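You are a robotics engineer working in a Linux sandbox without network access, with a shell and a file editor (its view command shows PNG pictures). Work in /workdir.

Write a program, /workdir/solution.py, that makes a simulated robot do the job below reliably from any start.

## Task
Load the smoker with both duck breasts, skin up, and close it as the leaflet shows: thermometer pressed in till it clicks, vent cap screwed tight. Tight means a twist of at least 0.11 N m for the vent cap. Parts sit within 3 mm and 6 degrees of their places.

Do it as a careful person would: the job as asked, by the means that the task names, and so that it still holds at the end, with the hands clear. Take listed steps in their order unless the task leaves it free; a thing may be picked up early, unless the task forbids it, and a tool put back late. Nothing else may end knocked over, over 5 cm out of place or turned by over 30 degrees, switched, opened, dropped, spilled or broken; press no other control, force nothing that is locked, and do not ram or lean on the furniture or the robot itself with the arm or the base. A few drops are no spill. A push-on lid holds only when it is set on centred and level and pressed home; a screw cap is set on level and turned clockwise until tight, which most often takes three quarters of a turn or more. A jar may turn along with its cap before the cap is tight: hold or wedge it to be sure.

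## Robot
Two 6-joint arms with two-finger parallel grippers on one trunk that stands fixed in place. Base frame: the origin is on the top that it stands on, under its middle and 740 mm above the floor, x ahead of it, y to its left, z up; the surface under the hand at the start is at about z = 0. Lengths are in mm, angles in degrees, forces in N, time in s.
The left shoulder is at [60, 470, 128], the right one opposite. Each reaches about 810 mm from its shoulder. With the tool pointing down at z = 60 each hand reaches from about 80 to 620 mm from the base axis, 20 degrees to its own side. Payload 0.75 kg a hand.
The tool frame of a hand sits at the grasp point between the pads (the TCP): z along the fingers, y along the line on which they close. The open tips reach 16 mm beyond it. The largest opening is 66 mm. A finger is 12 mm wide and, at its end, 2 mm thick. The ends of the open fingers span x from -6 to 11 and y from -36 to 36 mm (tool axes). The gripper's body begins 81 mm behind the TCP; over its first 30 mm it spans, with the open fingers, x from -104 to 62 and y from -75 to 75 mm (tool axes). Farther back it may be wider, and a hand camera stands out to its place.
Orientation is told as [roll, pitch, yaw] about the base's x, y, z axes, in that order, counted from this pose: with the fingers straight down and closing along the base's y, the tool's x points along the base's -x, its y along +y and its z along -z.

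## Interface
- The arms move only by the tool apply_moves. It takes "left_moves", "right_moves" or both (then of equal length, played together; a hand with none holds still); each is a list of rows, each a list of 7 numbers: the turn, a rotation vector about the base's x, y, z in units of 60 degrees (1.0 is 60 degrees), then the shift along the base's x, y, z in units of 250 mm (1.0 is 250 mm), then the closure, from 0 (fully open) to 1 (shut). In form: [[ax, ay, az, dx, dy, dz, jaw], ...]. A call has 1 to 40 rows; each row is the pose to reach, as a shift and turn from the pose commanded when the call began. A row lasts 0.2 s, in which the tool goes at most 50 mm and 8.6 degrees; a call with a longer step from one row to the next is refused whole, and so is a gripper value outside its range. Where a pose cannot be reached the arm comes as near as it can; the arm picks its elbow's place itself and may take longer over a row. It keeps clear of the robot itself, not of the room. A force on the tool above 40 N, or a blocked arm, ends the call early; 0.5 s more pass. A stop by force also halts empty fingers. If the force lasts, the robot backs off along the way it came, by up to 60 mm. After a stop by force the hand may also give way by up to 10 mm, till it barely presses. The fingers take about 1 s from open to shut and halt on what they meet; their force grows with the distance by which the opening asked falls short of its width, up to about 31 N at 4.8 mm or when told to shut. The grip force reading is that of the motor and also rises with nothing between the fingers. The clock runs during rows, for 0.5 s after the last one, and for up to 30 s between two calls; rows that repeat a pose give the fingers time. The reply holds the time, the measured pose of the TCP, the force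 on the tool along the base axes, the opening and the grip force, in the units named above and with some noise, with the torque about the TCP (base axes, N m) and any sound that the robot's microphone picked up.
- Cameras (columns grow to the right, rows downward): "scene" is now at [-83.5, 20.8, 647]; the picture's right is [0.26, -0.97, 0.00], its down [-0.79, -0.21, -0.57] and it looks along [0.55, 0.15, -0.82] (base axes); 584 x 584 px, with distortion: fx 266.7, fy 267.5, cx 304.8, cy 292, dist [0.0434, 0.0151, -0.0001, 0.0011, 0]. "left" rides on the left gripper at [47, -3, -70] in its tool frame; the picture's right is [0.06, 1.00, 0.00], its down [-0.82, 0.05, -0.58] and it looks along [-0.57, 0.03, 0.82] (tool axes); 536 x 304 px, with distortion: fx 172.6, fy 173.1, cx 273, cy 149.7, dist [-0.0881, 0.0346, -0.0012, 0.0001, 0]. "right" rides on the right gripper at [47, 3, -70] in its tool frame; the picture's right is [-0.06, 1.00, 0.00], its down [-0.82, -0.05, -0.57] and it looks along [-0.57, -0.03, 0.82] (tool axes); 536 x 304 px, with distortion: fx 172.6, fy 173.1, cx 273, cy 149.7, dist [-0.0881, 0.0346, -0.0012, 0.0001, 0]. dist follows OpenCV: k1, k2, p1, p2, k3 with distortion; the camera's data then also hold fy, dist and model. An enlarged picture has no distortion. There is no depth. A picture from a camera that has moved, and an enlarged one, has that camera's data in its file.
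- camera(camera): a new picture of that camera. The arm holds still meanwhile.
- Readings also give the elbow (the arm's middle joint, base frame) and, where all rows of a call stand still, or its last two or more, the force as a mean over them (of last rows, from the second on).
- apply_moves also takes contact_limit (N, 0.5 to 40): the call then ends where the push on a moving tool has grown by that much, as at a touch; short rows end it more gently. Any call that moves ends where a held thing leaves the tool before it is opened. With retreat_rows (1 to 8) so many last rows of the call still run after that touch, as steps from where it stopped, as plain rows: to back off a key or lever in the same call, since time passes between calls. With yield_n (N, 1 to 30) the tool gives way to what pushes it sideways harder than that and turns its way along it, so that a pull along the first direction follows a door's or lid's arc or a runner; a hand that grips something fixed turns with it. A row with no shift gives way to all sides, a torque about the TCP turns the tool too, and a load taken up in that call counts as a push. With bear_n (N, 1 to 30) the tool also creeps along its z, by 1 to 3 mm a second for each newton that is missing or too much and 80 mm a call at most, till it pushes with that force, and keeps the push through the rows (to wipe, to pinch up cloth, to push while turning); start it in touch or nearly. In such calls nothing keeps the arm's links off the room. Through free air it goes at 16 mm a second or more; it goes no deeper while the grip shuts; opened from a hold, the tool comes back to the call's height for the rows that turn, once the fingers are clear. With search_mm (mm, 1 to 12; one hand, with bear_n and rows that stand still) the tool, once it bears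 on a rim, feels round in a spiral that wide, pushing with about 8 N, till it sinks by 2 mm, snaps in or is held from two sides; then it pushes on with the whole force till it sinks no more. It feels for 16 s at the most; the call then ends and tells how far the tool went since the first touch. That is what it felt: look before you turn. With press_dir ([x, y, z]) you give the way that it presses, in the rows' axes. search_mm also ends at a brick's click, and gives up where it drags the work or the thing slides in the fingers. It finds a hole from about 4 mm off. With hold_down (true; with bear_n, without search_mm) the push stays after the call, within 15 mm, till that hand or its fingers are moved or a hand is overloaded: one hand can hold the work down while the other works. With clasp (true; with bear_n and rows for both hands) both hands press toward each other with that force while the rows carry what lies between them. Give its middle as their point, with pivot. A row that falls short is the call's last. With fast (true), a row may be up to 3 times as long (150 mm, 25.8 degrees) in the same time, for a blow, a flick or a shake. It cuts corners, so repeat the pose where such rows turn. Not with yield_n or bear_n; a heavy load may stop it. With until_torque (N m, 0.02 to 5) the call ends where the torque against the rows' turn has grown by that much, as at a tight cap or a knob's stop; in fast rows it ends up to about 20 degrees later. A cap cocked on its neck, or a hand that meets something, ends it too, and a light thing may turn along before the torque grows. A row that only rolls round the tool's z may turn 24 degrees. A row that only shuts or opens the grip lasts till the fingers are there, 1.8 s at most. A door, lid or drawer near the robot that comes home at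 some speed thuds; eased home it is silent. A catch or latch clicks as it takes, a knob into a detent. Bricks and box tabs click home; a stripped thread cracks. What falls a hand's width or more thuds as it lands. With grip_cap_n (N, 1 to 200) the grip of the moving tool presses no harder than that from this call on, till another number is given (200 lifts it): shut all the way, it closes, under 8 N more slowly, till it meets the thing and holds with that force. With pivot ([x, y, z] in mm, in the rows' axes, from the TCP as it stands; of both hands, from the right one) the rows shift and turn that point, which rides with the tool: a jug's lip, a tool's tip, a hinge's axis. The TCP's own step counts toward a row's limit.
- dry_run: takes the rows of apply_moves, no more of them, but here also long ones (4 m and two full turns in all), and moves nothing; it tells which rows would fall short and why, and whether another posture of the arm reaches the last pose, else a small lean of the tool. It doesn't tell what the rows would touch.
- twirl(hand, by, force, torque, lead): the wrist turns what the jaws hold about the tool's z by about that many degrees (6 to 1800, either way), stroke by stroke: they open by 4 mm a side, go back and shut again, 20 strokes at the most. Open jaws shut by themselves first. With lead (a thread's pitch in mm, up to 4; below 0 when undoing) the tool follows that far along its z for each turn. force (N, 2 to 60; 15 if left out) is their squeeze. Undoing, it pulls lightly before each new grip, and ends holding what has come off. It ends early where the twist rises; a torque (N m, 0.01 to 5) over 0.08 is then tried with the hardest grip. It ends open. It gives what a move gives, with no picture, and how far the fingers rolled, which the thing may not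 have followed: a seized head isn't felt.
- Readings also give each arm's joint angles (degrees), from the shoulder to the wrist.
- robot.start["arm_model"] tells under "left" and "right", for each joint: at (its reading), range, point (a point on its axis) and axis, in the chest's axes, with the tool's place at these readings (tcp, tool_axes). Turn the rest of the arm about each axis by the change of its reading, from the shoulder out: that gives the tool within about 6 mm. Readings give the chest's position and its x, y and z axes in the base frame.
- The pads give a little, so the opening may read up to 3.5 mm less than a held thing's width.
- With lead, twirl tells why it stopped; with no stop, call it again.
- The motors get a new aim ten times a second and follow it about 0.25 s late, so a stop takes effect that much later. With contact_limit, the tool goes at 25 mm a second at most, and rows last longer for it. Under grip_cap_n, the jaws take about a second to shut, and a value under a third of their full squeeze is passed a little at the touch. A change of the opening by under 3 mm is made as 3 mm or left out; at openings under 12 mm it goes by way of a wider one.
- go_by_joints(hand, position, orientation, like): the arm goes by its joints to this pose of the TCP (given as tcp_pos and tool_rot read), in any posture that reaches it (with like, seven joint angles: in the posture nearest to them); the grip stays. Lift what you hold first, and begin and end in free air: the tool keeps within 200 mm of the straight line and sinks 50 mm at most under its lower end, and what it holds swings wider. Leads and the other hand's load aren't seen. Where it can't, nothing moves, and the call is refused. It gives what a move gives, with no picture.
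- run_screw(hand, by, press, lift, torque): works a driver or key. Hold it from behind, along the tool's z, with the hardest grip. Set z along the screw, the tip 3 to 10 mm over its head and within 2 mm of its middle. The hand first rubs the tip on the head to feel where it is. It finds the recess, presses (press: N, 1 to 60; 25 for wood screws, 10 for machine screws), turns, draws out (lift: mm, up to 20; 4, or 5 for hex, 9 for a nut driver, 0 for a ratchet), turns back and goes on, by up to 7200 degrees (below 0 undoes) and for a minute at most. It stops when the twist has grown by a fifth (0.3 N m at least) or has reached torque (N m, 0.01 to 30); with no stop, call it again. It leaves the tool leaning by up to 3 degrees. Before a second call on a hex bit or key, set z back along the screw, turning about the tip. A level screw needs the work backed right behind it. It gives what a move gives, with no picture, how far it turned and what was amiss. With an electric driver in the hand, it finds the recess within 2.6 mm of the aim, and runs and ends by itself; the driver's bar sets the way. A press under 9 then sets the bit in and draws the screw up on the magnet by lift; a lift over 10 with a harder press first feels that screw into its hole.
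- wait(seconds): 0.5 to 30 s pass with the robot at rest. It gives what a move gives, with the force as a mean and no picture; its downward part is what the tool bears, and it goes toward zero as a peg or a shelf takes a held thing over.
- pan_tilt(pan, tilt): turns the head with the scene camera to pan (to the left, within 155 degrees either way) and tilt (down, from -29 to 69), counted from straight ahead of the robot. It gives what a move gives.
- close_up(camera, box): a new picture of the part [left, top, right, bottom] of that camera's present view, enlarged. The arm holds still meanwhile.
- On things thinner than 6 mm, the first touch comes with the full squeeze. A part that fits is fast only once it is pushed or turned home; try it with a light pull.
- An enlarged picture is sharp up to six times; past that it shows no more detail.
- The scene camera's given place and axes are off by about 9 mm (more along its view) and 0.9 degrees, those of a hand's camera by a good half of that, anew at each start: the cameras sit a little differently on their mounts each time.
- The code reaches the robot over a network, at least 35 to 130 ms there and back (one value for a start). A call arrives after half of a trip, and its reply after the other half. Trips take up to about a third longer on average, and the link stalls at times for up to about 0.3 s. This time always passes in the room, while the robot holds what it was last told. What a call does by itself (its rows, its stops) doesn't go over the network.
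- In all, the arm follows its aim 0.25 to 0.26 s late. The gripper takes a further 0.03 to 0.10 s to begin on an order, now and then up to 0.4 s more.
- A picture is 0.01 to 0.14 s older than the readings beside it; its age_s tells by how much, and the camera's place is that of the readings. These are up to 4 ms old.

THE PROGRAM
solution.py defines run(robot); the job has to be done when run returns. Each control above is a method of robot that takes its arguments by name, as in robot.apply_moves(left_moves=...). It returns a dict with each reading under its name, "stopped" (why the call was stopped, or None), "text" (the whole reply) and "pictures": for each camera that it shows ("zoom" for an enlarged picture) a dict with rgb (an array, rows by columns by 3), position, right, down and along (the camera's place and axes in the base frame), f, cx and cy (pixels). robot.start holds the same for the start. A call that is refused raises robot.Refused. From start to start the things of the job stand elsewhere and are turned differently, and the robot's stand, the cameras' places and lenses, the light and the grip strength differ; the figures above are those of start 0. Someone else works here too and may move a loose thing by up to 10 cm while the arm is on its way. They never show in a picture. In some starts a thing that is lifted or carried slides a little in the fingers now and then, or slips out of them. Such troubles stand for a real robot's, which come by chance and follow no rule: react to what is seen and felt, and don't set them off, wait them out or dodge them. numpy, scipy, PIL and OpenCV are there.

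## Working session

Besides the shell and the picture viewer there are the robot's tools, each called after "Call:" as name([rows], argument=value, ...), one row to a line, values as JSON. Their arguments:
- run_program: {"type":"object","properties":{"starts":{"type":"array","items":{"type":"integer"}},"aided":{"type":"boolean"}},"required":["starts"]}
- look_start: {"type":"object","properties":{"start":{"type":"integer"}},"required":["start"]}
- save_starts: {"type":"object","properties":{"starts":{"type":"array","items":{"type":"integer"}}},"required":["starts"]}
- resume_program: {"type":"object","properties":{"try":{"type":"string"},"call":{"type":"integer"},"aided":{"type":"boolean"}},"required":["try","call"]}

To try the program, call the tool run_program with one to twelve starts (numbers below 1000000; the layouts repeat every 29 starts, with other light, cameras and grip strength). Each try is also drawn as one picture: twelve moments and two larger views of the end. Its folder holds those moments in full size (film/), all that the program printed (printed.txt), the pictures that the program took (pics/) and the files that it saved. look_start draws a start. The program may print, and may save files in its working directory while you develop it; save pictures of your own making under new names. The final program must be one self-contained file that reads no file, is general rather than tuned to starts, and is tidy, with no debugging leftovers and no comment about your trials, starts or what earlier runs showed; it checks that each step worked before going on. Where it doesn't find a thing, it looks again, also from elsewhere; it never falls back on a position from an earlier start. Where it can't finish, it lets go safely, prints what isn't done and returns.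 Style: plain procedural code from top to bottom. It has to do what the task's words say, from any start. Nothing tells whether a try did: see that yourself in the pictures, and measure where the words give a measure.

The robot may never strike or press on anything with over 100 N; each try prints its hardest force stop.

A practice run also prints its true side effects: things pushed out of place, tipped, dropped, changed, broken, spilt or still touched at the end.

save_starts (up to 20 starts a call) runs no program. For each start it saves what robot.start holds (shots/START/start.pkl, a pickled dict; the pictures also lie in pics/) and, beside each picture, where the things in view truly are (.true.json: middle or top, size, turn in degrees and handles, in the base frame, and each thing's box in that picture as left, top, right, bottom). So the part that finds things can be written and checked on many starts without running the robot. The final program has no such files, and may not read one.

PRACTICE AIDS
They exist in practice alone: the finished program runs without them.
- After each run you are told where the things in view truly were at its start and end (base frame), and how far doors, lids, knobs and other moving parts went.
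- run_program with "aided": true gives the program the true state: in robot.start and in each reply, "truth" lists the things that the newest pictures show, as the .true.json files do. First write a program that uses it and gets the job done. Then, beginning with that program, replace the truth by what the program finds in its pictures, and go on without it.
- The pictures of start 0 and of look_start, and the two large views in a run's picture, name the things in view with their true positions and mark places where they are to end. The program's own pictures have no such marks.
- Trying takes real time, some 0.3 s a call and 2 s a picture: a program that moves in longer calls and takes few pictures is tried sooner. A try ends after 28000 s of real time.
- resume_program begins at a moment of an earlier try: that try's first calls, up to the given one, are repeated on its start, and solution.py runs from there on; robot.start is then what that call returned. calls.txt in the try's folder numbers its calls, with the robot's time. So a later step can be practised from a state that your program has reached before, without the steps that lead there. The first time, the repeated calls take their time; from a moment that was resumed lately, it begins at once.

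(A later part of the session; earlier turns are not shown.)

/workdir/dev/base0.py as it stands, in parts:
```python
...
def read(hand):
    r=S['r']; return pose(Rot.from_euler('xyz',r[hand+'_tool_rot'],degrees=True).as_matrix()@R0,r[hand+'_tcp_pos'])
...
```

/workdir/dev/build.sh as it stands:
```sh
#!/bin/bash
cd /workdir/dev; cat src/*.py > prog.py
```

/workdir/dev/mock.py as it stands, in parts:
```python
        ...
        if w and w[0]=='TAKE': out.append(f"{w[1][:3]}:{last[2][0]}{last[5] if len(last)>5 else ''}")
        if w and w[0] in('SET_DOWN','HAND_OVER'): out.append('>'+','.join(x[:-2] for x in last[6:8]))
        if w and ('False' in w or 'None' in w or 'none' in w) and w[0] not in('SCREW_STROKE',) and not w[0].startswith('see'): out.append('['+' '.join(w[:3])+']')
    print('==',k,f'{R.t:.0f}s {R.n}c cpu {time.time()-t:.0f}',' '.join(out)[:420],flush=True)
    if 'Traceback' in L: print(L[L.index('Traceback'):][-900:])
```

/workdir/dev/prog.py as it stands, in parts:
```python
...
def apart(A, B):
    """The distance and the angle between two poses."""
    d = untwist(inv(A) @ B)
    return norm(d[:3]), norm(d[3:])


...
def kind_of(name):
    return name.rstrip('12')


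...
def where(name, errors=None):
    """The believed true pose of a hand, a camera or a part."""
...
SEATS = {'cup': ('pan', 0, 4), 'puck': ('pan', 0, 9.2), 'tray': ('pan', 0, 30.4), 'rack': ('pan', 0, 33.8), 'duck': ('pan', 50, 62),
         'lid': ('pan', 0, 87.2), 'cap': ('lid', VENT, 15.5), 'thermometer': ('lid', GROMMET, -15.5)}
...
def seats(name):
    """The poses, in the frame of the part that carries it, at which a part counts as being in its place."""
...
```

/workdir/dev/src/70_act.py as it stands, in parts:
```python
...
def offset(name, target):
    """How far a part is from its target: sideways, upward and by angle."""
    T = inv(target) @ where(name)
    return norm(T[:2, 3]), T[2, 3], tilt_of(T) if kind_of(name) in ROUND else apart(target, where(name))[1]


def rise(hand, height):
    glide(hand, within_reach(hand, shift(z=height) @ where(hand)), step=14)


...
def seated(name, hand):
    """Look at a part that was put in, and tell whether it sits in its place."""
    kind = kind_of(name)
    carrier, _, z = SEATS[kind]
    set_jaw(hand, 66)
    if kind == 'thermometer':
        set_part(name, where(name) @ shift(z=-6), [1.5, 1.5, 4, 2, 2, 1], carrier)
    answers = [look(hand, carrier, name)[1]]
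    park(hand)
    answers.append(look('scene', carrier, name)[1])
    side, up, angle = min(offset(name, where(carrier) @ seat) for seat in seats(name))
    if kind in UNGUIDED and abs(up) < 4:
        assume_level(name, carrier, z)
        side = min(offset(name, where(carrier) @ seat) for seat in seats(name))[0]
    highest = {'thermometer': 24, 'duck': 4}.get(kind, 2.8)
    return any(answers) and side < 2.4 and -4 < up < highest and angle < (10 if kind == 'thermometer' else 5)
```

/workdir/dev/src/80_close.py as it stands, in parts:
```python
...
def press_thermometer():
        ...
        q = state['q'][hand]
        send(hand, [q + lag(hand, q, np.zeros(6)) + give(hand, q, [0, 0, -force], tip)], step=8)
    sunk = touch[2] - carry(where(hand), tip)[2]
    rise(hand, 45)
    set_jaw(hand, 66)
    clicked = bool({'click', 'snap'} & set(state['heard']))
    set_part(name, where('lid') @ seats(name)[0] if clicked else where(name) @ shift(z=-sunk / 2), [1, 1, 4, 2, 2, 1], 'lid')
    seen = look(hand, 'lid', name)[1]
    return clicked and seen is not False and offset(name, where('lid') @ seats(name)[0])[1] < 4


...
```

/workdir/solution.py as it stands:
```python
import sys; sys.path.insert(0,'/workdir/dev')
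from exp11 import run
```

```bash
cd /workdir/dev; python mock.py exp12 13 >/dev/null; grep -v "see#\|heard" /tmp/mock_start99/log.txt | sed -n '/PLAN rack/,/INSTALL rack/p' | head -40 | cut -c1-130
```

```text
[112] PLAN rack left seat lean 8 0.0 0.0 33.8 180
[115]   jaw l 35 -> 35.4 F0 moved -0.0 0.0 -0.0
[119] CLOSE_IN rack left True cpu 5
[120]   jaw l 0 -> 10.4 F0 moved 0.0 0.0 0.0
[122] TAKE rack left True cpu 5
[122] PLAN rack left seat lean 8 0.0 0.0 33.8 180
[127]   off rack 0.1 68.7 0.0 xy -0.1 0.1 F (0, np.float64(0.08))
[129]   off rack 0.2 5.0 0.0 xy 0.1 0.2 F (0, np.float64(0.08))
[130]   off rack 0.2 0.9 0.4 xy 0.1 0.2 F (0, np.float64(0.08))
[130] PUT rack pan True cpu 5
[131]   jaw l 21 -> 21.4 F0 moved 0.3 -0.6 4.1
[134]   jaw l 66 -> 66.0 F0 moved -0.0 0.0 0.0
[138]   off rack 0.2 0.9 180.0 xy 0.1 0.2 F 
[138]   off rack 0.2 0.9 0.4 xy 0.1 0.2 F 
[138]   off rack 0.2 0.0 180.0 xy 0.1 0.2 F 
[138]   off rack 0.2 0.0 0.0 xy 0.1 0.2 F 
[138] SEATED rack left False cpu 5
[138] LOCATE rack True cpu 5
[138] PLAN rack left seat lean 13 0.0 0.0 33.8 180
[143]   jaw l 35 -> 35.4 F0 moved -0.0 0.0 -0.0
[147] CLOSE_IN rack left True cpu 6
[148]   jaw l 0 -> 10.4 F0 moved 0.0 0.0 0.0
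[151] TAKE rack left True cpu 6
[151] PLAN rack left seat lean 13 0.0 0.0 33.8 180
[152]   off rack 0.4 68.3 0.0 xy 0.2 0.3 F (0, np.float64(0.08))
[154]   off rack 0.2 5.0 0.0 xy 0.1 0.2 F (0, np.float64(0.08))
[155]   off rack 0.2 0.9 0.4 xy 0.1 0.2 F (0, np.float64(0.08))
[155] PUT rack pan True cpu 6
[156]   jaw l 21 -> 21.4 F0 moved 0.5 -0.5 4.2
[159]   jaw l 66 -> 66.0 F0 moved -0.0 0.0 0.2
[163]   off rack 0.2 0.9 180.0 xy 0.1 0.2 F 
[163]   off rack 0.2 0.9 0.4 xy 0.1 0.2 F 
[163]   off rack 0.2 0.0 180.0 xy 0.1 0.2 F 
[163]   off rack 0.2 0.0 0.0 xy 0.1 0.2 F 
[163] SEATED rack left False cpu 6
[163] LOCATE rack True cpu 6
[163] PLAN rack left seat lean 13 0.0 0.0 33.8 180
[168]   jaw l 35 -> 35.4 F0 moved -0.0 0.0 -0.0
[172] CLOSE_IN rack left True cpu 6
[173]   jaw l 0 -> 10.4 F0 moved 0.0 0.0 0.0
```

```bash
cd /workdir/dev; python - <<'E'
def sub(f,a,b):
    s=open(f).read(); assert s.count(a)==1,(f,a,s.count(a)); open(f,'w').write(s.replace(a,b))
f='src/70_act.py'
sub(f,"""    side, up, angle = min(offset(name, where(carrier) @ seat) for seat in seats(name))
""","""    side, up, angle = misfit(name)
""")
sub(f,"side = min(offset(name, where(carrier) @ seat) for seat in seats(name))[0]","side = misfit(name)[0]")
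sub(f,"""def rise(hand""","""def misfit(name):
    \"\"\"The offset of a part from its nearest seat.\"\"\"
    targets = [where(SEATS[kind_of(name)][0]) @ seat for seat in seats(name)]
    return offset(name, min(targets, key=lambda target: sum(apart(target, where(name)))))


def rise(hand""")
f='src/80_close.py'
sub(f,"offset(name, where('lid') @ seats(name)[0])[1] < 4","misfit(name)[1] < 4")
sub(f,"offset(name, where('lid') @ seats(name)[0])","misfit(name)")
E
./build.sh; (python mock.py exp12 0 1 3 4 5 6 7 8 9 10 11 12 13 14 > /tmp/m1.txt 2>&1 &) ; sed 's/mock_start99/mock_start98/g' mock.py > mock2.py; python mock2.py exp12 15 16 17 18 19 20 21 22 23 24 25 26 27 28 2>&1 | grep -v "smoker is"; sleep 20; grep -v "smoker is" /tmp/m1.txt
```

```text
== 15 374s 420c cpu 17 cup:l0 puc:l0 tra:l0 rac:l0 duc:l8 duc:r16 >110,0 duc:l40 lid:l24 the:r32 cap:l0
== 16 352s 390c cpu 16 cup:l0 puc:l0 tra:l0 rac:l0 duc:r40 duc:r40 lid:r32 the:r48 cap:l8
== 17 343s 387c cpu 11 cup:l0 puc:l0 tra:l0 rac:l0 duc:r16 duc:r32 lid:r24 the:r32 cap:r24
== 18 369s 419c cpu 12 cup:l0 puc:l0 tra:l0 rac:l0 duc:r40 duc:r16 >110,0 duc:l32 lid:r32 the:r16 cap:l0
== 19 358s 408c cpu 15 cup:l0 puc:l0 tra:l0 rac:l0 duc:r0 duc:r0 >140,0 duc:l0 lid:r8 the:r0 cap:r24
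== 20 363s 410c cpu 14 cup:l0 puc:l0 tra:l0 rac:l0 duc:r16 duc:r0 >140,0 duc:l0 lid:r24 the:r48 cap:r8
== 21 392s 431c cpu 19 cup:l0 puc:l0 tra:l0 rac:l0 duc:r32 duc:r0 >140,0 duc:l0 lid:r32 the:r164 the:r164 >260,0 cap:l8
== 22 398s 438c cpu 49 cup:l0 puc:l0 tra:l0 rac:l0 duc:l40 duc:r8 >140,0 duc:l0 lid:r32 the:r8 >106,19 the:l32 cap:r16
== 23 351s 389c cpu 14 cup:l0 puc:l0 tra:l0 rac:l8 duc:r8 duc:r40 lid:r16 the:r32 cap:r8
== 24 338s 386c cpu 15 cup:l8 puc:l8 tra:l8 rac:l13 duc:r0 duc:r8 lid:r8 the:r16 cap:r0
== 25 336s 388c cpu 14 cup:l0 puc:l0 tra:l0 rac:l0 duc:r16 duc:r32 lid:r24 the:r16 cap:r32
== 26 363s 404c cpu 16 cup:l8 puc:l8 tra:l8 rac:l8 duc:r8 duc:r16 lid:r16 the:r164 the:r164 >260,0 cap:r8
== 27 336s 387c cpu 14 cup:l0 puc:l0 tra:l0 rac:l0 duc:r0 duc:r32 lid:r8 the:r0 cap:r32
== 28 365s 413c cpu 17 cup:l0 >140,60 cup:r0 puc:l16 tra:l16 rac:l19 duc:r0 duc:r0 lid:r0 the:r8 cap:r0
== 0 366s 417c cpu 16 cup:l0 puc:l0 tra:l0 rac:l0 duc:l8 duc:r0 >140,0 duc:l0 lid:l32 the:r32 cap:l0
== 1 335s 385c cpu 14 cup:l0 puc:l0 tra:l0 rac:l8 duc:r8 duc:r8 lid:r8 the:r16 cap:r8
== 3 407s 446c cpu 31 cup:l0 puc:l0 tra:l0 rac:l0 duc:l8 duc:r16 >110,0 duc:l32 lid:l32 the:r8 >76,49 the:l16 cap:l0
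== 4 344s 389c cpu 13 cup:l0 puc:l0 tra:l0 rac:l0 duc:r16 duc:r40 lid:r24 the:r48 cap:r8
== 5 368s 413c cpu 14 cup:l0 >140,60 cup:r0 puc:l24 tra:l24 rac:l26 duc:r0 duc:r0 lid:r0 the:r24 cap:r0
== 6 393s 430c cpu 16 cup:l0 puc:l0 tra:l0 rac:l0 duc:l16 duc:r0 >140,0 duc:l0 lid:l32 the:r164 the:r164 >260,0 cap:l16
Not done: cap
== 7 472s 520c cpu 52 cup:l0 puc:l0 tra:l0 rac:l0 duc:l8 duc:r0 >140,0 duc:l0 lid:r32 the:r24 >106,19 the:l32 cap:r16 [TIGHTEN_CAP False cpu] [TIGHTEN_CAP False cpu] [TIGHTEN_CAP False cpu] [INSTALL cap False]
== 8 337s 388c cpu 14 cup:l0 puc:l0 tra:l0 rac:l0 duc:r0 duc:r32 lid:r16 the:r32 cap:r0
== 9 347s 414c cpu 15 cup:l0 puc:l0 tra:l0 rac:l0 duc:l8 duc:r16 >110,0 duc:l32 lid:l32 the:r32 cap:l0
== 10 334s 388c cpu 15 cup:l8 puc:l8 tra:l8 rac:l13 duc:r0 duc:r0 lid:r0 the:r16 cap:r0
== 11 338s 385c cpu 13 cup:l0 puc:l0 tra:l0 rac:l10 duc:r8 duc:r8 lid:r8 the:r8 cap:r16
== 12 350s 386c cpu 13 cup:l8 puc:l8 tra:l8 rac:l10 duc:r8 duc:r16 lid:r16 the:r24 cap:r16
== 13 348s 388c cpu 13 cup:l8 puc:l8 tra:l8 rac:l8 duc:r16 duc:r32 lid:r16 the:r40 cap:r8
== 14 386s 414c cpu 15 cup:l8 puc:l8 tra:l8 rac:l8 duc:r0 duc:r0 >140,0 duc:l8 lid:r8 the:r32 cap:r0
```

```bash
cd /workdir/dev; python mock.py exp12 7 >/dev/null; grep -v "see#\|heard" /tmp/mock_start99/log.txt | sed -n '/SEATED cap/,$p' | head -20 | cut -c1-130;  grep "PLAN lid" /tmp/mock_start99/log.txt
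```

```text
[349] SEATED cap right True cpu 49
[356]   jaw l 56 -> 55.6 F0 moved -0.0 0.0 -0.0
[360] CLOSE_IN cap left True cpu 49
[361]   jaw l 0 -> 30.6 F0 moved 0.0 0.0 0.0
[362]     R 271.5 84.9 122.6 F [0, 0, 0] Mz 0.000 q5 -138 w 30.6 0
[363]     R 271.5 84.9 122.6 F [0, 0, 0] Mz 0.000 q5 -130 w 30.6 0
[364]     R 271.5 84.9 122.6 F [0, 0, 0] Mz 0.000 q5 -122 w 30.6 0
[365]     R 271.5 84.9 122.6 F [0, 0, 0] Mz 0.000 q5 -114 w 30.6 0
[365]     R 271.5 84.9 122.6 F [0, 0, 0] Mz 0.000 q5 -106 w 30.6 0
[366]     R 271.5 84.9 122.6 F [0, 0, 0] Mz 0.000 q5 -98 w 30.6 0
[367]     R 271.5 84.9 122.6 F [0, 0, 0] Mz 0.000 q5 -90 w 30.6 0
[368]     R 271.5 84.9 122.6 F [0, 0, 0] Mz 0.000 q5 -82 w 30.6 0
[369]     R 271.5 84.9 122.6 F [0, 0, 0] Mz 0.000 q5 -74 w 30.6 0
[369]     R 271.5 84.9 122.6 F [0, 0, 0] Mz 0.000 q5 -66 w 30.6 0
[370]     R 271.5 84.9 122.6 F [0, 0, 0] Mz 0.000 q5 -58 w 30.6 0
[371]     R 271.5 84.9 122.6 F [0, 0, 0] Mz 0.000 q5 -50 w 30.6 0
[372]     R 271.5 84.9 122.6 F [0, 0, 0] Mz 0.000 q5 -42 w 30.6 0
[373]     R 271.5 84.9 122.6 F [0, 0, 0] Mz 0.000 q5 -34 w 30.6 0
[373]     R 271.5 84.9 122.6 F [0, 0, 0] Mz 0.000 q5 -26 w 30.6 0
[374]     R 271.5 84.9 122.6 F [0, 0, 0] Mz 0.000 q5 -18 w 30.6 0
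[209] PLAN lid right seat lean 32 0.0 0.0 87.2 0
[220] PLAN lid right seat lean 32 0.0 0.0 87.2 0
```

```bash
cd /workdir; sed -i 's/from exp[0-9]* import/from exp12 import/' solution.py
cat > dev/lg.py <<'E'
# python lg.py RUN [START]: short log
import sys,glob,re
for d in sorted(glob.glob(f'/workdir/runs/{sys.argv[1]}_start{sys.argv[2] if len(sys.argv)>2 else "*"}')):
    s=int(d.split('start')[1]); L=open(d+'/log.txt').read(); out=[]; TR={}; last=None
    for l in L.split('\n'):
        m=re.match(r'\[(\d+)\] +(.*)',l)
        if not m: continue
        t,w=m.group(1),m.group(2).split()
        if not w: continue
        if w[0]=='PLAN': last=w
        if w[0]=='TAKE' and 'True' in w: out.append(f"{w[1][:2]}{w[1][-1] if 'duck' in w[1] else ''}:{w[2][0]}{last[5] if len(last)>5 else ''}")
        if w[0] in('SET_DOWN','HAND_OVER') and 'True' in w: out.append('>')
        if w[0]=='STOP': out.append(f"[{t} {'SLIP' if 'left the' in l else 'STOP '+l.split('): ')[-1][:44]}]")
        if w[0]=='TEXT' and 'snap' not in l: out.append(f"[{t} {l.split('TEXT')[1][-60:].strip() if 'reach' in l else w[-1]}]")
        if w[0].isupper() and ('False' in w or 'None' in w or 'none' in w) and w[0] not in('RECOVER',) and not(w[0]=='SCREW_STROKE' and 'False' in w): out.append(f"[{t} {' '.join(w[:w.index('cpu')-1] if 'cpu' in w else w).lower()}]")
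        if w[0]=='TRUE': TR[w[1]]=w[2:]
        if w[0]=='END': out.append(f'END t{t} cpu{w[-1]}')
    print(f'== {s} L{s%29}',' '.join(out)[:900])
    print('     ',' | '.join(f"{n[:3]} {float(v[0]):.0f},{float(v[1]):.0f},{float(v[2]):.0f}"+(f" y{(int(v[4])+90)%180-90}" if n[:3] in('tra','rac','duc','lid') else '')+(f" t{v[6]}" if v[6]!='0' else '') for n,v in TR.items()))
    if 'Traceback' in L: print(L[L.index('Traceback'):][-700:])
E
```

```text
(no output)
```

Call:
run_program(starts=[175,186,187,176,181,184], aided=true)

```text
start 175: the program ran to its end; ended at 709 s after 676 calls; force stops 0; side effects: none; picture: runs/024_start175/film.png
truly, at the start (base frame, mm): smoker pan middle [324.0, 10.0, 47.0], turned 161.0 degrees; steel cup middle [270.0, 220.0, 17.0], turned 68.0 degrees; oak chip puck middle [444.0, 218.0, 19.0], turned 156.0 degrees; drip tray middle [277.0, 409.0, 20.0], turned -87.0 degrees; wire rack middle [442.0, 419.0, 37.0], turned -87.0 degrees; duck breast middle [239.0, -270.0, 22.0], turned -91.0 degrees; duck breast middle [270.0, -364.0, 22.0], turned -90.0 degrees; smoker lid middle [430.0, -290.0, 29.0], turned -87.0 degrees; dial thermometer middle [257.0, -439.0, 35.0], turned -87.0 degrees; vent cap middle [217.0, -205.0, 18.0], turned 34.0 degrees; duck board middle [361.0, -314.0, 22.0], turned -87.0 degrees; smoker leaflet middle [641.0, 5.0, 133.0], turned -91.0 degrees; rack board middle [357.0, 369.0, 5.0], turned -87.0 degrees
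truly, at the end (base frame, mm): smoker pan middle [323.0, 11.0, 47.0], turned 160.0 degrees; steel cup middle [324.0, 11.0, 12.0], turned 48.0 degrees; oak chip puck middle [323.0, 11.0, 19.0], turned 123.0 degrees; drip tray middle [324.0, 11.0, 41.0], turned 160.0 degrees; wire rack middle [323.0, 11.0, 62.0], turned 160.0 degrees; duck breast middle [276.0, 27.0, 75.0], turned -21.0 degrees; smoker lid middle [324.0, 11.0, 107.0], turned -20.0 degrees; dial thermometer middle [416.0, -22.0, 97.0], turned -37.0 degrees; vent cap middle [241.0, 41.0, 107.0], turned 45.0 degrees; blue tea towel middle [324.0, -589.0, 27.0], its own corners [[218.0, -520.0, 1.0], [353.0, -593.0, 1.0], [464.0, -575.0, 4.0], [229.0, -560.0, 38.0]], 15% lying open; rack board middle [357.0, 369.0, 5.0], turned -87.0 degrees; duck board middle [361.0, -315.0, 22.0], turned -87.0 degrees
The smoker is loaded and closed.

start 186: the program ran to its end; ended at 886 s after 827 calls; force stops 0; side effects: none; picture: runs/024_start186/film.png
truly, at the start (base frame, mm): smoker pan middle [351.0, 14.0, 47.0], turned -18.0 degrees; steel cup middle [236.0, 225.0, 17.0], turned -103.0 degrees; oak chip puck middle [404.0, 232.0, 19.0], turned -96.0 degrees; drip tray middle [288.0, 395.0, 20.0], turned -89.0 degrees; wire rack middle [453.0, 399.0, 37.0], turned -89.0 degrees; duck breast middle [280.0, -265.0, 22.0], turned -85.0 degrees; duck breast middle [280.0, -355.0, 22.0], turned -93.0 degrees; smoker lid middle [443.0, -290.0, 29.0], turned -90.0 degrees; dial thermometer middle [263.0, -430.0, 35.0], turned -90.0 degrees; vent cap middle [125.0, -333.0, 9.0], turned -83.0 degrees; duck board middle [373.0, -310.0, 22.0], turned -90.0 degrees; smoker leaflet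 middle [643.0, 20.0, 133.0], turned -90.0 degrees; rack board middle [367.0, 352.0, 5.0], turned -89.0 degrees
truly, at the end (base frame, mm): smoker pan middle [350.0, 14.0, 47.0], turned -19.0 degrees; steel cup middle [351.0, 15.0, 12.0], turned -121.0 degrees; oak chip puck middle [352.0, 15.0, 19.0], turned -129.0 degrees; drip tray middle [350.0, 14.0, 41.0], turned 161.0 degrees; wire rack middle [349.0, 15.0, 62.0], turned 161.0 degrees; duck breast middle [304.0, 30.0, 75.0], turned -20.0 degrees; smoker lid middle [352.0, 15.0, 107.0], turned -19.0 degrees; dial thermometer middle [444.0, -16.0, 97.0], turned -82.0 degrees; vent cap middle [268.0, 43.0, 107.0], turned 32.0 degrees; blue tea towel middle [324.0, -589.0, 27.0], its own corners [[218.0, -519.0, 1.0], [353.0, -593.0, 1.0], [464.0, -575.0, 4.0], [230.0, -560.0, 38.0]], 15% lying open; rack board middle [367.0, 352.0, 5.0], turned -89.0 degrees; duck board middle [375.0, -311.0, 22.0], turned -90.0 degrees
The smoker is loaded and closed.

start 187: the program ran to its end; ended at 490 s after 503 calls; force stops 0; side effects: none; picture: runs/024_start187/film.png
truly, at the start (base frame, mm): smoker pan middle [383.0, 34.0, 47.0], turned 1.0 degrees; steel cup middle [224.0, 235.0, 17.0], turned 128.0 degrees; oak chip puck middle [433.0, 250.0, 19.0], turned 168.0 degrees; drip tray middle [293.0, 406.0, 20.0], turned -89.0 degrees; wire rack middle [458.0, 408.0, 37.0], turned -89.0 degrees; duck breast middle [280.0, -265.0, 22.0], turned -85.0 degrees; duck breast middle [137.0, -271.0, 13.0], turned 168.0 degrees; smoker lid middle [477.0, -351.0, 29.0], turned 72.0 degrees; dial thermometer middle [263.0, -430.0, 35.0], turned -90.0 degrees; vent cap middle [174.0,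 -152.0, 9.0], turned -41.0 degrees; duck board middle [373.0, -310.0, 22.0], turned -90.0 degrees; rack board middle [372.0, 362.0, 5.0], turned -89.0 degrees; smoker leaflet middle [643.0, 20.0, 133.0], turned -90.0 degrees
truly, at the end (base frame, mm): smoker pan middle [383.0, 34.0, 47.0], turned 1.0 degrees; steel cup middle [384.0, 34.0, 12.0], turned 126.0 degrees; oak chip puck middle [384.0, 34.0, 19.0], turned 134.0 degrees; drip tray middle [383.0, 35.0, 41.0], turned -179.0 degrees; wire rack middle [383.0, 35.0, 62.0], turned -179.0 degrees; duck breast middle [280.0, -265.0, 22.0], turned -85.0 degrees; duck breast middle [137.0, -271.0, 13.0], turned 168.0 degrees; smoker lid middle [477.0, -351.0, 29.0], turned 72.0 degrees; dial thermometer middle [263.0, -430.0, 35.0], turned -90.0 degrees; vent cap middle [174.0, -152.0, 9.0], turned -41.0 degrees; blue tea towel middle [324.0, -589.0, 27.0], its own corners [[218.0, -520.0, 1.0], [353.0, -593.0, 1.0], [464.0, -575.0, 4.0], [229.0, -560.0, 38.0]], 15% lying open; rack board middle [372.0, 362.0, 5.0], turned -89.0 degrees; duck board middle [373.0, -310.0, 22.0], turned -90.0 degrees
Not done: duck1, duck2, lid, thermometer, cap

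start 176: the program ran to its end; ended at 1453 s after 1356 calls; force stops 1, the hardest at 40 N; side effects: sm dial is still touched; picture: runs/024_start176/film.png
truly, at the start (base frame, mm): smoker pan middle [386.0, 74.0, 47.0], turned -90.0 degrees; steel cup middle [263.0, 285.0, 17.0], turned -90.0 degrees; oak chip puck middle [457.0, 293.0, 19.0], turned -101.0 degrees; drip tray middle [295.0, 460.0, 20.0], turned -90.0 degrees; wire rack middle [460.0, 460.0, 37.0], turned -90.0 degrees; duck breast middle [100.0, -114.0, 13.0], turned 0.0 degrees; duck breast middle [280.0, -305.0, 22.0], turned -93.0 degrees; smoker lid middle [493.0, -291.0, 29.0], turned 13.0 degrees; dial thermometer middle [296.0, -470.0, 27.0], turned -130.0 degrees; vent cap middle [134.0, -333.0, 9.0], turned 116.0 degrees; duck board middle [373.0, -260.0, 22.0], turned -90.0 degrees; rack board middle [373.0, 415.0, 5.0], turned -90.0 degrees; smoker leaflet middle [651.0, 86.0, 133.0], turned -90.0 degrees
truly, at the end (base frame, mm): smoker pan middle [386.0, 74.0, 47.0], turned -90.0 degrees; steel cup middle [387.0, 75.0, 12.0], turned -102.0 degrees; oak chip puck middle [388.0, 75.0, 19.0], turned -120.0 degrees; drip tray middle [386.0, 75.0, 41.0], turned -90.0 degrees; wire rack middle [385.0, 74.0, 62.0], turned -89.0 degrees; smoker lid middle [387.0, 73.0, 107.0], turned -90.0 degrees; dial thermometer middle [258.0, -274.0, 198.0], turned 143.0 degrees; vent cap middle [134.0, -333.0, 9.0], turned 116.0 degrees; duck board middle [375.0, -257.0, 22.0], turned -91.0 degrees; rack board middle [373.0, 415.0, 5.0], turned -90.0 degrees; blue tea towel middle [324.0, -537.0, 24.0], its own corners [[222.0, -469.0, 1.0], [353.0, -544.0, 1.0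], [462.0, -526.0, 4.0], [226.0, -495.0, 28.0]], 15% lying open
Not done: thermometer, cap

start 181: the program ran to its end; ended at 671 s after 464 calls; force stops 0; side effects: none; picture: runs/024_start181/film.png
truly, at the start (base frame, mm): smoker pan middle [352.0, 121.0, 47.0], turned -156.0 degrees; steel cup middle [227.0, 335.0, 17.0], turned 62.0 degrees; oak chip puck middle [414.0, 305.0, 19.0], turned -158.0 degrees; drip tray middle [295.0, 510.0, 20.0], turned -90.0 degrees; wire rack middle [460.0, 510.0, 37.0], turned -90.0 degrees; duck breast middle [146.0, -105.0, 13.0], turned -169.0 degrees; duck breast middle [133.0, -290.0, 13.0], turned -24.0 degrees; smoker lid middle [523.0, -221.0, 29.0], turned 8.0 degrees; dial thermometer middle [349.0, -216.0, 22.0], turned -44.0 degrees; vent cap middle [325.0, -151.0, 18.0], turned -158.0 degrees; duck board middle [373.0, -210.0, 22.0], turned -90.0 degrees; rack board middle [373.0, 465.0, 5.0], turned -90.0 degrees; smoker leaflet middle [648.0, 131.0, 133.0], turned -90.0 degrees
truly, at the end (base frame, mm): smoker pan middle [352.0, 121.0, 47.0], turned -156.0 degrees; steel cup middle [351.0, 121.0, 12.0], turned 55.0 degrees; oak chip puck middle [352.0, 120.0, 19.0], turned -177.0 degrees; drip tray middle [351.0, 120.0, 41.0], turned -156.0 degrees; wire rack middle [366.0, 183.0, 103.0], turned -147.0 degrees; duck breast middle [146.0, -105.0, 13.0], turned -169.0 degrees; duck breast middle [133.0, -290.0, 13.0], turned -24.0 degrees; smoker lid middle [523.0, -221.0, 29.0], turned 8.0 degrees; dial thermometer middle [349.0, -216.0, 22.0], turned -44.0 degrees; vent cap middle [325.0, -151.0, 18.0], turned -158.0 degrees; blue tea towel middle [324.0, -489.0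, 27.0], its own corners [[218.0, -419.0, 1.0], [353.0, -493.0, 1.0], [464.0, -475.0, 4.0], [230.0, -460.0, 38.0]], 15% lying open; rack board middle [373.0, 465.0, 5.0], turned -90.0 degrees; duck board middle [373.0, -210.0, 22.0], turned -90.0 degrees
Not done: rack, duck1, duck2, lid, thermometer, cap

start 184: the program ran to its end; ended at 785 s after 744 calls; force stops 0; side effects: none; picture: runs/024_start184/film.png
truly, at the start (base frame, mm): smoker pan middle [315.0, -21.0, 47.0], turned 168.0 degrees; steel cup middle [253.0, 178.0, 13.0], turned -173.0 degrees; oak chip puck middle [423.0, 189.0, 15.0], turned 125.0 degrees; drip tray middle [293.0, 410.0, 20.0], turned -90.0 degrees; wire rack middle [458.0, 411.0, 37.0], turned -90.0 degrees; duck breast middle [268.0, -267.0, 22.0], turned -82.0 degrees; duck breast middle [272.0, -357.0, 22.0], turned -90.0 degrees; smoker lid middle [432.0, -283.0, 29.0], turned -87.0 degrees; dial thermometer middle [259.0, -433.0, 35.0], turned -87.0 degrees; vent cap middle [271.0, -204.0, 18.0], turned 104.0 degrees; duck board middle [363.0, -307.0, 22.0], turned -87.0 degrees; rack board middle [371.0, 366.0, 5.0], turned -90.0 degrees; smoker leaflet middle [643.0, 20.0, 133.0], turned -90.0 degrees
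truly, at the end (base frame, mm): smoker pan middle [315.0, -21.0, 47.0], turned 168.0 degrees; steel cup middle [316.0, -22.0, 12.0], turned -171.0 degrees; oak chip puck middle [316.0, -22.0, 19.0], turned 110.0 degrees; drip tray middle [314.0, -23.0, 41.0], turned 168.0 degrees; wire rack middle [315.0, -21.0, 62.0], turned 168.0 degrees; duck breast middle [269.0, -13.0, 75.0], turned -13.0 degrees; smoker lid middle [315.0, -21.0, 107.0], turned -13.0 degrees; dial thermometer middle [411.0, -43.0, 97.0], turned -57.0 degrees; vent cap middle [229.0, -2.0, 107.0], turned 125.0 degrees; blue tea towel middle [324.0, -589.0, 27.0], its own corners [[218.0, -520.0, 1.0], [353.0, -593.0, 1.0], [464.0, -575.0, 4.0], [229.0, -560.0, 38.0]], 15% lying open; rack board middle [371.0, 366.0, 5.0], turned -90.0 degrees; duck board middle [363.0, -303.0, 22.0], turned -87.0 degrees
The smoker is loaded and closed.
```

```bash
cd /workdir/dev; python lg.py 024
```

```text
== 175 L1 cu:l0 pu:l8 [166 close_in tray left] [169 take tray left] tr:l0 ra:l8 du1:r8 du2:r24 li:r8 th:r16 ca:r8 END t708 cpu75
      cup 1,0,4 | puc 0,-0,10 | tra 1,0,30 y0 | rac 0,-0,34 y0 | duc -50,-1,62 y-1 | duc 48,0,62 y1 | lid 1,0,88 y0 | the 99,1,72 | cap -87,0,98
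== 176 L2 cu:l0 pu:l0 [252 put puck pan] [304 put puck pan] [444 put puck pan] [546 seated puck left] [566 take puck left] [610 take puck left] [654 take puck left] [696 take puck left] pu:l0 tr:l0 [838 seated tray left] tr:l0 ra:l0 [964 close_in duck1 right] [967 take duck1 right] du1:r0 > du1:l0 du2:l8 li:r24 [1134 STOP the force on the tool passed its limit at 40] th:r164 [1192 close_in thermometer left] [1195 take thermometer left] [1195 hand_over thermometer] [1219 close_in thermometer left] [1222 take thermometer left] [1222 hand_over thermometer] [1246 close_in thermometer left] [1249 take thermometer left] [1249 hand_over thermometer] [1273 close_in thermometer left] [1276 take thermometer left] [1276 hand_over thermometer] [1300 close_in thermometer left] [1304 take thermometer left] [1304 hand_over thermometer] [1327 close_in thermometer left] [1330 take thermometer left] [1330 hand_over
      cup -1,1,4 | puc -1,2,10 | tra -1,0,30 y0 | rac 0,-1,34 y1 | duc 52,-2,62 y-2 | duc -50,1,62 y-2 | lid 1,1,88 y0
== 181 L7 cu:l0 pu:l0 tr:l0 ra:l0 [221 SLIP] [221 travel left false] [221 put rack pan] [259 close_in rack left] [262 take rack left] [287 inspect rack] [306 close_in rack left] [309 take rack left] [332 plan rack none] [387 inspect rack] [405 close_in rack left] [409 take rack left] [431 plan rack none] [486 inspect rack] [503 close_in rack left] [507 take rack left] [531 plan rack none] [586 inspect rack] [604 close_in rack left] [607 take rack left] [631 inspect rack] [648 close_in rack left] [652 take rack left] [657 install rack] END t657 cpu387
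      cup -1,0,4 | puc -0,-1,10 | tra -1,-0,30 y0 | rac 38,51,75 y9 t8
== 184 L10 cu:l8 pu:l8 tr:l8 ra:l13 du1:r0 [298 SLIP] [298 travel right false] [298 put duck1 pan] du1:r24 du2:r0 li:r0 th:r16 ca:r8 END t785 cpu83
      cup 1,-1,4 | puc 1,-1,10 | tra -1,-2,30 y0 | rac 0,-0,34 y0 | duc -47,-2,62 y-1 | duc 49,-1,62 y-2 | lid 0,-0,88 y-1 | the 98,-2,72 | cap -88,1,98
== 186 L12 cu:l8 pu:l8 tr:l8 ra:l10 du1:r8 du2:r16 li:r16 th:r24 [603 uld meet the robot's body; short by 10.0 mm and 0.0 degrees)] [603 close_in cap right] [606 take cap right] [636 uld meet the robot's body; short by 11.0 mm and 0.0 degrees)] [636 close_in cap right] [639 take cap right] ca:r16 END t886 cpu74
      cup 1,1,4 | puc 2,2,10 | tra 0,0,30 y0 | rac -1,1,34 y0 | duc -49,0,62 y-1 | duc 50,1,62 y-1 | lid 2,2,88 y0 | the 99,2,72 | cap -87,1,98
== 187 L13 cu:l8 pu:l8 tr:l8 ra:l13 [250 close_in duck1 right] [253 take duck1 right] [274 close_in duck1 right] [277 take duck1 right] [298 close_in duck1 right] [301 take duck1 right] [324 close_in duck1 right] [326 take duck1 right] [349 close_in duck1 right] [352 take duck1 right] [374 close_in duck1 right] [377 take duck1 right] [399 close_in duck1 right] [402 take duck1 right] [425 close_in duck1 right] [428 take duck1 right] [450 close_in duck1 right] [453 take duck1 right] [475 close_in duck1 right] [478 take duck1 right] [483 install duck1] END t483 cpu115
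      cup 1,-0,4 | puc 1,-0,10 | tra 0,1,30 y0 | rac 0,1,34 y0
```

```bash
cd /workdir/runs; sed -n '/PLAN puck/,/PUT puck pan False/p' 024_start176/log.txt | head -70 | cut -c1-120; echo ......; sed -n '/^\[11[2-9][0-9]\]/p' 024_start176/log.txt | cut -c1-130 | head -50
```

```text
[119] PLAN puck left seat lean 0 0.0 0.0 9.2 60
[123]   jaw l 66 -> 65.5 F0.1 moved 1.3 -0.9 0.4
[123]   see#57 l puck ok q0.65 n56 m1.1 d -0.8 0.5 1.1 -0.0 -0.1 -0.0
[126]   see#58 l puck ok q0.65 n57 m0.9 d 0.1 0.1 1.1 -0.2 0.3 -0.0
[128]   see#59 l puck ok q0.66 n57 m1.9 d -0.4 0.4 1.9 0.1 0.3 0.0
[131] CLOSE_IN puck left True cpu 31
[133]   jaw l 0 -> 45.9 F15.9 moved 1.9 -1.9 2.1
[134]   see#60 l puck ok q0.77 n49 m1.7 d -0.1 -1.4 1.4 0.1 0.8 0.2
[134] TAKE puck left True cpu 31
[134] PLAN puck left seat lean 2 0.0 0.0 9.2 75
[138]   see#61 l pan ok q0.65 n143 m1.1 d 1.1 1.1 0.1 0.2 -0.1 0.1
[138]   see#61 l puck ok q0.80 n47 m0.5 d -0.1 0.0 0.4 -0.0 0.1 0.0
[138]   see#62 s pan ok q0.72 n261 m0.5 d 0.1 -0.0 -0.1 0.1 0.0 0.0
[138]   see#62 s puck FAIL q0.39 n33 m0.5 d -0.1 0.1 -0.2 -0.0 -0.2 -0.0
[138]   see#62 s puck FAIL q0.53 n32 m1.0 d -0.2 0.4 3.4 -1.7 -2.6 -0.4
[138]   see#63 l pan ok q0.63 n159 m0.9 d 0.1 0.2 0.3 0.1 0.1 0.0
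[138]   see#63 l puck ok q0.77 n48 m0.6 d -0.5 0.6 1.2 0.8 0.8 -0.6
[138]   see#64 s pan ok q0.72 n261 m0.5 d 0.0 -0.0 -0.1 0.1 0.0 0.0
[138]   see#64 s puck ok q0.59 n32 m1.4 d 0.0 0.4 0.8 -0.1 0.7 -0.3
[138]   off puck 1.2 95.8 1.8 xy -1.1 -0.4 F (4.4, np.float64(0.01))
[148]   see#65 l pan ok q0.61 n84 m1.0 d -0.6 1.6 -0.1 0.1 -0.1 0.0
[148]   see#65 l puck ok q0.81 n47 m1.0 d -0.5 0.2 -0.2 0.7 0.9 0.2
[148]   see#66 s pan ok q0.76 n214 m0.5 d 0.1 -0.1 -0.0 0.0 0.0 -0.0
[148]   see#66 s puck none q0.54 n29 m1.1 d -0.3 0.3 -0.3 -0.1 -0.3 -0.1
[148]   off puck 2.4 12.7 0.9 xy 0.7 -2.3 F (-3.7, np.float64(0.01))
[154]   see#67 l pan ok q0.55 n94 m0.7 d -0.6 0.1 -0.0 -0.1 0.1 -0.0
[154]   see#67 l puck ok q0.70 n47 m0.5 d 0.2 -0.1 -0.3 0.1 -0.3 0.1
[154]   see#68 s pan ok q0.76 n218 m0.5 d 0.0 -0.1 -0.1 0.0 0.0 0.0
[154]   see#68 s puck none q0.37 n29 m0.7 d -0.1 0.2 -0.1 -0.1 -0.3 -0.0
[154]   off puck 1.2 13.7 0.6 xy 0.9 0.9 F (-0.6, np.float64(0.01))
[160]   see#69 l pan ok q0.59 n85 m0.6 d -0.1 0.4 -0.0 -0.0 -0.0 -0.1
[160]   see#69 l puck ok q0.81 n47 m0.5 d 0.3 -0.1 -0.3 -0.1 -0.5 -0.0
[160]   see#70 s pan ok q0.76 n215 m0.5 d 0.0 -0.1 -0.1 0.0 0.0 0.0
[160]   see#70 s puck none q0.33 n29 m0.7 d -0.2 0.2 -0.2 -0.1 -0.3 -0.0
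[160]   off puck 1.3 13.4 0.5 xy 1.0 -0.8 F (0.0, np.float64(0.01))
[162]   see#71 l pan ok q0.62 n91 m0.6 d 0.1 0.0 -0.0 -0.0 -0.0 -0.1
[162]   see#71 l puck ok q0.74 n47 m0.8 d 0.4 -0.3 -0.5 -0.3 -0.6 0.1
[162]   see#72 s pan ok q0.76 n216 m0.4 d 0.0 -0.1 -0.1 0.0 0.0 0.0
[162]   see#72 s puck none q0.38 n29 m0.4 d -0.1 -0.0 -0.1 -0.0 -0.2 0.0
[162]   off puck 0.5 13.2 0.7 xy 0.4 0.3 F (-3.6, np.float64(0.01))
[165]   see#73 l pan ok q0.61 n83 m0.8 d -0.2 -0.0 -0.0 -0.1 -0.0 -0.1
[165]   see#73 l puck ok q0.71 n48 m0.3 d 0.0 0.1 -0.1 -0.1 -0.1 -0.1
[165]   see#74 s pan ok q0.75 n210 m0.4 d -0.0 -0.1 -0.1 0.0 0.0 0.0
[165]   see#74 s puck none q0.53 n20 m0.4 d -0.0 -0.1 -0.2 -0.1 -0.1 0.0
[165]   off puck 2.0 3.1 0.7 xy 2.0 0.2 F (11.8, np.float64(0.01))
[171]   see#75 l pan ok q0.64 n84 m0.4 d 0.1 -0.1 -0.0 -0.0 -0.1 -0.1
[171]   see#75 l puck ok q0.73 n48 m0.2 d 0.0 0.0 -0.1 -0.0 -0.0 -0.0
[171]   see#76 s pan ok q0.75 n211 m0.4 d 0.0 -0.1 -0.1 0.0 0.0 0.0
[171]   see#76 s puck none q0.42 n20 m0.3 d -0.0 -0.1 -0.2 -0.0 -0.1 0.0
[171]   off puck 2.2 3.4 0.4 xy 2.2 -0.2 F (1.1, np.float64(0.01))
[178]   see#77 l pan ok q0.61 n80 m0.8 d -0.2 0.2 -0.0 -0.0 -0.0 -0.1
[178]   see#77 l puck ok q0.74 n48 m0.5 d -0.3 0.2 0.2 0.3 0.5 -0.0
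[178]   see#78 s pan ok q0.75 n212 m0.4 d 0.0 -0.1 -0.1 0.0 0.0 0.0
[178]   see#78 s puck none q0.42 n20 m0.5 d -0.1 -0.1 -0.3 -0.1 -0.2 0.0
[178]   off puck 1.7 3.5 0.2 xy 1.7 -0.1 F (1.8, np.float64(0.01))
[182]   see#79 l pan ok q0.58 n92 m0.5 d -0.3 0.5 0.3 0.0 -0.0 0.0
[182]   see#79 l puck ok q0.73 n48 m0.3 d 0.0 -0.1 0.1 0.1 0.0 0.0
[182]   see#80 s pan ok q0.77 n217 m0.4 d 0.0 -0.1 -0.1 0.0 0.0 0.0
[182]   see#80 s puck none q0.39 n29 m0.7 d -0.2 0.1 -0.2 -0.1 -0.2 -0.0
[182]   off puck 0.4 14.1 0.3 xy 0.4 0.0 F (0.9, np.float64(0.01))
[184]   see#81 l pan ok q0.58 n82 m0.5 d 0.0 -0.2 -0.2 -0.0 -0.0 -0.1
[184]   see#81 l puck ok q0.66 n48 m0.3 d 0.1 0.0 -0.2 -0.1 -0.2 -0.0
[184]   see#82 s pan ok q0.75 n210 m0.2 d -0.0 -0.0 -0.0 0.0 -0.0 0.0
[184]   see#82 s puck none q0.44 n20 m0.5 d -0.1 -0.0 -0.3 -0.0 -0.2 0.0
[184]   off puck 2.4 3.3 0.5 xy 2.4 -0.3 F (12.3, np.float64(0.01))
[191]   see#83 l pan ok q0.59 n81 m0.7 d 0.1 0.1 0.0 -0.0 -0.0 -0.1
[191]   see#83 l puck ok q0.71 n48 m0.2 d -0.0 0.1 0.0 0.1 0.0 -0.0
[191]   see#84 s pan ok q0.76 n210 m0.3 d 0.0 -0.1 -0.1 0.0 0.0 0.0
[191]   see#84 s puck none q0.46 n20 m0.4 d 0.0 -0.1 -0.2 -0.1 -0.1 0.0
[191]   off puck 1.7 3.4 0.6 xy 1.7 0.0 F (-0.4, np.float64(0.01))
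......
[1120]   jaw r 0 -> 37.0 F27.1 moved -0.2 0.5 -0.6
[1121]   see#488 r lid ok q0.64 n58 m0.8 d -0.8 0.0 -0.6 -0.5 0.5 -0.2
[1121] TAKE lid right True cpu 210
[1121] PLAN lid right seat lean 24 0.0 0.0 87.2 0
[1129]   see#489 r pan none q0.00 n0 m0.0 d 0.0 0.0 0.0 0.0 0.0 0.0
[1129]   see#489 r lid ok q0.63 n58 m0.4 d -0.3 0.1 -0.1 0.2 0.1 0.1
[1129]   see#490 s pan ok q0.75 n92 m0.7 d 0.2 0.0 -0.0 -0.0 0.0 -0.0
[1129]   see#490 s lid ok q0.67 n153 m1.2 d -0.4 -0.0 3.6 -0.1 0.5 0.2
[1134]   STOP stopped in row 1 (right hand): the force on the tool passed its limit at 40 N (the readings are from after the stop)
[1134]   see#491 r pan none q0.00 n0 m0.0 d 0.0 0.0 0.0 0.0 0.0 0.0
[1134]   see#491 r lid ok q0.59 n58 m0.4 d -0.2 0.1 -0.1 -0.0 -0.1 -0.0
[1134]   see#492 s pan ok q0.72 n72 m0.4 d 0.1 0.0 -0.1 0.0 0.0 -0.0
[1134]   see#492 s lid ok q0.74 n154 m0.7 d 0.2 0.1 0.8 -0.1 0.1 0.0
[1134]   off lid 1.4 11.5 0.8 xy 1.3 0.4 F (0.7, np.float64(0.09))
[1141]   see#493 r pan none q0.00 n0 m0.0 d 0.0 0.0 0.0 0.0 0.0 0.0
[1141]   see#493 r lid ok q0.65 n58 m0.3 d -0.1 -0.0 -0.1 0.1 0.0 0.0
[1141]   see#494 s pan ok q0.66 n75 m0.4 d 0.1 0.0 -0.1 0.0 0.0 -0.0
[1141]   see#494 s lid ok q0.70 n153 m0.7 d 0.1 -0.3 0.7 -0.2 0.1 0.0
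[1141]   off lid 0.4 22.6 0.3 xy 0.0 -0.4 F (-1.4, np.float64(0.08))
[1147]   see#495 r pan none q0.00 n0 m0.0 d 0.0 0.0 0.0 0.0 0.0 0.0
[1147]   see#495 r lid ok q0.62 n58 m0.4 d -0.1 0.0 -0.1 0.1 -0.1 -0.0
[1147]   see#496 s pan ok q0.68 n72 m0.5 d 0.1 -0.0 -0.1 0.0 0.0 -0.0
[1147]   see#496 s lid ok q0.73 n154 m0.6 d -0.3 -0.2 0.7 -0.1 0.2 -0.0
[1147]   off lid 0.2 11.9 0.2 xy -0.1 0.2 F (-5.8, np.float64(0.08))
[1149]   see#497 r pan none q0.00 n0 m0.0 d 0.0 0.0 0.0 0.0 0.0 0.0
[1149]   see#497 r lid ok q0.60 n58 m0.2 d -0.0 -0.0 -0.1 0.1 0.1 -0.0
[1149]   see#498 s pan ok q0.76 n72 m0.6 d 0.1 0.0 -0.0 -0.1 0.0 -0.0
[1149]   see#498 s lid ok q0.80 n153 m0.6 d 0.2 -0.3 0.3 0.1 -0.0 0.1
[1149]   off lid 1.5 0.2 0.3 xy 0.7 1.3 F (0.1, np.float64(0.07))
[1149] PUT lid pan True cpu 213
[1150]   jaw r 47 -> 47.0 F0.0 moved 0.4 -0.7 19.8
[1154]   jaw r 66 -> 66.1 F0.0 moved -0.1 0.0 -0.2
[1154]   see#499 r pan none q0.00 n0 m0.0 d 0.0 0.0 0.0 0.0 0.0 0.0
[1154]   see#499 r lid ok q0.64 n119 m0.6 d -0.9 -1.0 -0.3 -0.4 -0.2 -0.1
[1160]   see#500 s pan ok q0.75 n63 m0.4 d 0.1 0.0 -0.0 -0.0 0.0 -0.0
[1160]   see#500 s lid ok q0.76 n224 m0.9 d 0.8 0.1 -0.6 -0.0 -0.0 -0.2
[1160]   off lid 1.1 -0.5 0.3 xy 0.8 0.8 F 
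[1160] SEATED lid right True cpu 213
[1160] INSTALL lid True cpu 213
[1163]   jaw r 66 -> 66.1 F0.0 moved -0.3 -0.0 -0.9
[1163]   detect thermometer right #501 0.31 295.6 -466.8 53.3 yaw 97 tilt 175
[1163]   detect thermometer right #502 0.39 295.9 -465.8 50.0 yaw 176 tilt 175
[1163]   see#503 r thermometer ok q0.59 n93 m0.4 d -0.8 0.1 1.6 -0.2 -0.8 0.1
[1163] INSPECT thermometer True cpu 216
[1163] LOCATE thermometer True cpu 216
[1163] PLAN thermometer right hand lean 164 260.0 0.0 260.0 150
[1171]   jaw r 29 -> 29.1 F0.1 moved 0.9 -0.5 0.0
[1171]   see#504 r thermometer ok q0.62 n76 m1.4 d 1.3 0.1 2.6 0.0 -0.7 0.0
[1174]   see#505 r thermometer ok q0.64 n73 m0.4 d -0.2 -0.3 0.1 0.1 0.3 0.0
[1174]   see#506 r thermometer ok q0.65 n73 m0.3 d -0.1 0.0 0.1 0.1 0.1 0.0
```

```bash
cd /workdir/runs; sed -n '/^\[2[3-7][0-9]\]/p' 024_start187/log.txt | grep -v "detect\|s \(lid\|cap\|ther\)" | cut -c1-130 | head -40; cat ../dev/vv.py
```

```text
[230]   see#105 l pan none q0.54 n16 m0.1 d 0.0 -0.0 0.0 -0.0 -0.0 0.0
[230]   see#105 l rack ok q0.66 n115 m0.3 d -0.1 0.0 0.1 -0.0 0.0 0.1
[230]   see#106 s pan ok q0.64 n111 m0.6 d 0.1 0.1 0.0 0.1 0.0 0.0
[230]   see#106 s rack ok q0.70 n118 m0.8 d 0.1 0.2 0.1 0.1 -0.2 -0.2
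[230]   off rack 0.6 1.6 0.4 xy 0.5 0.4 F (-5.6, np.float64(0.07))
[230] PUT rack pan True cpu 38
[232]   jaw l 21 -> 21.0 F0.2 moved 2.3 -0.9 6.2
[235]   jaw l 66 -> 65.6 F0.0 moved 0.1 -0.5 5.1
[235]   see#107 l pan ok q0.80 n80 m0.8 d 0.4 0.5 0.8 0.0 -0.1 0.0
[235]   see#107 l rack ok q0.67 n180 m0.5 d 0.3 -0.1 -0.9 -0.2 0.2 0.1
[240]   see#108 s pan ok q0.70 n173 m0.7 d 0.1 0.1 0.1 0.1 -0.0 0.0
[240]   see#108 s rack ok q0.65 n204 m0.9 d -0.0 0.2 -0.2 0.5 0.1 -0.1
[240]   off rack 0.9 0.7 0.1 xy 0.8 0.5 F 
[240]   off rack 1.1 0.3 0.1 xy 0.9 0.5 F 
[240] SEATED rack left True cpu 39
[240] INSTALL rack True cpu 39
[240]   see#109 s duck1 ok q0.74 n64 m0.0 d -0.0 0.0 -0.0 0.0 0.0 -0.0
[240] LOCATE duck1 True cpu 39
[240] PLAN duck1 right seat lean 8 -50.0 0.0 62.0 180
[246]   jaw r 66 -> 66.0 F0.0 moved -0.3 -0.0 -0.0
[246]   see#110 r duck1 ok q0.65 n57 m2.2 d -6.3 4.5 -2.9 1.2 1.2 -1.1
[248]   see#111 r duck1 ok q0.60 n56 m1.3 d -1.3 0.3 0.8 -0.0 0.1 -1.1
[250]   see#112 r duck1 FAIL q0.32 n51 m1.1 d -1.1 0.3 0.6 -0.1 0.0 -0.3
[250]   see#112 r duck1 FAIL q0.49 n51 m1.2 d -1.4 0.3 0.9 3.4 0.1 -1.3
[250] CLOSE_IN duck1 right False cpu 39
[251]   jaw r 66 -> 65.8 F0.1 moved 0.1 0.0 -0.1
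[253] TAKE duck1 right False cpu 39
[258]   see#121 s pan ok q0.70 n173 m0.7 d 0.1 0.1 0.1 0.1 -0.0 0.0
[258] FIND_PAN True cpu 40
[258]   see#123 s duck1 ok q0.74 n64 m0.1 d 0.1 0.1 0.1 0.4 -0.1 -0.3
[258]   see#124 s duck2 ok q0.70 n64 m0.4 d -0.3 0.2 0.6 0.1 1.5 -0.2
[258] TAKE_STOCK True cpu 47
[258] RECOVER duck1 None cpu 47
[258]   see#127 s duck1 ok q0.74 n64 m0.0 d -0.0 0.0 -0.0 0.0 0.0 -0.0
[258] LOCATE duck1 True cpu 47
[258] PLAN duck1 right seat lean 8 -50.0 0.0 62.0 180
[271]   jaw r 66 -> 66.0 F0.0 moved -1.2 0.3 -0.5
[271]   see#128 r duck1 ok q0.69 n56 m1.6 d -2.9 3.0 -4.6 1.3 1.1 -1.3
[273]   see#129 r duck1 ok q0.60 n56 m1.5 d -1.4 1.2 1.0 0.0 -0.0 -0.2
[274]   see#130 r duck1 FAIL q0.32 n52 m0.8 d -0.5 -0.1 0.6 -0.2 0.0 -0.2
from off import *
def loadviews(r):
    F=sorted(glob.glob(f'/workdir/runs/{r}/pics/*_zoom.png'),key=lambda f:int(f.split('/')[-1].split('_')[0]))
    V=pickle.load(open(f'/workdir/runs/{r}/views.pkl','rb')); J=[json.load(open(f[:-3]+'json')) for f in F]
    for v in V:
        c=[i for i in range(v['no']-1,min(v['no']+30,len(F))) if abs(J[i]['f']-v['f'])<.11 and abs(J[i]['cx']-v['cx'])<.11 and abs(J[i]['cy']-v['cy'])<.11]
        v['file']=F[c[0]]
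    return V
def vpic(v):
    p=pic({k:v[k] for k in('file','f','cx','cy')}); h,w=p['rgb'].shape[:2]; p['mask']=np.unpackbits(v['mask'])[:h*w].reshape(h,w)>0; return p
if __name__=='__main__':
    V=loadviews(sys.argv[1]); ims=[]
    for a in sys.argv[2].split(','):
        vs=[v for v in V if v['no']==int(a)]; p=vpic(vs[0]); im=None
        for v,c in zip(vs,[(0,0,255),(0,255,0)]): im=overlay(p,kind_of(v['name']),v['T'],v['sc'],im=im,col=c,sc=float(sys.argv[3]))
        ims.append(im[int(len(im)*.15):int(len(im)*.85)] if vs[0]['cam']=='scene' else im)
    mont(ims,1,'a')
```

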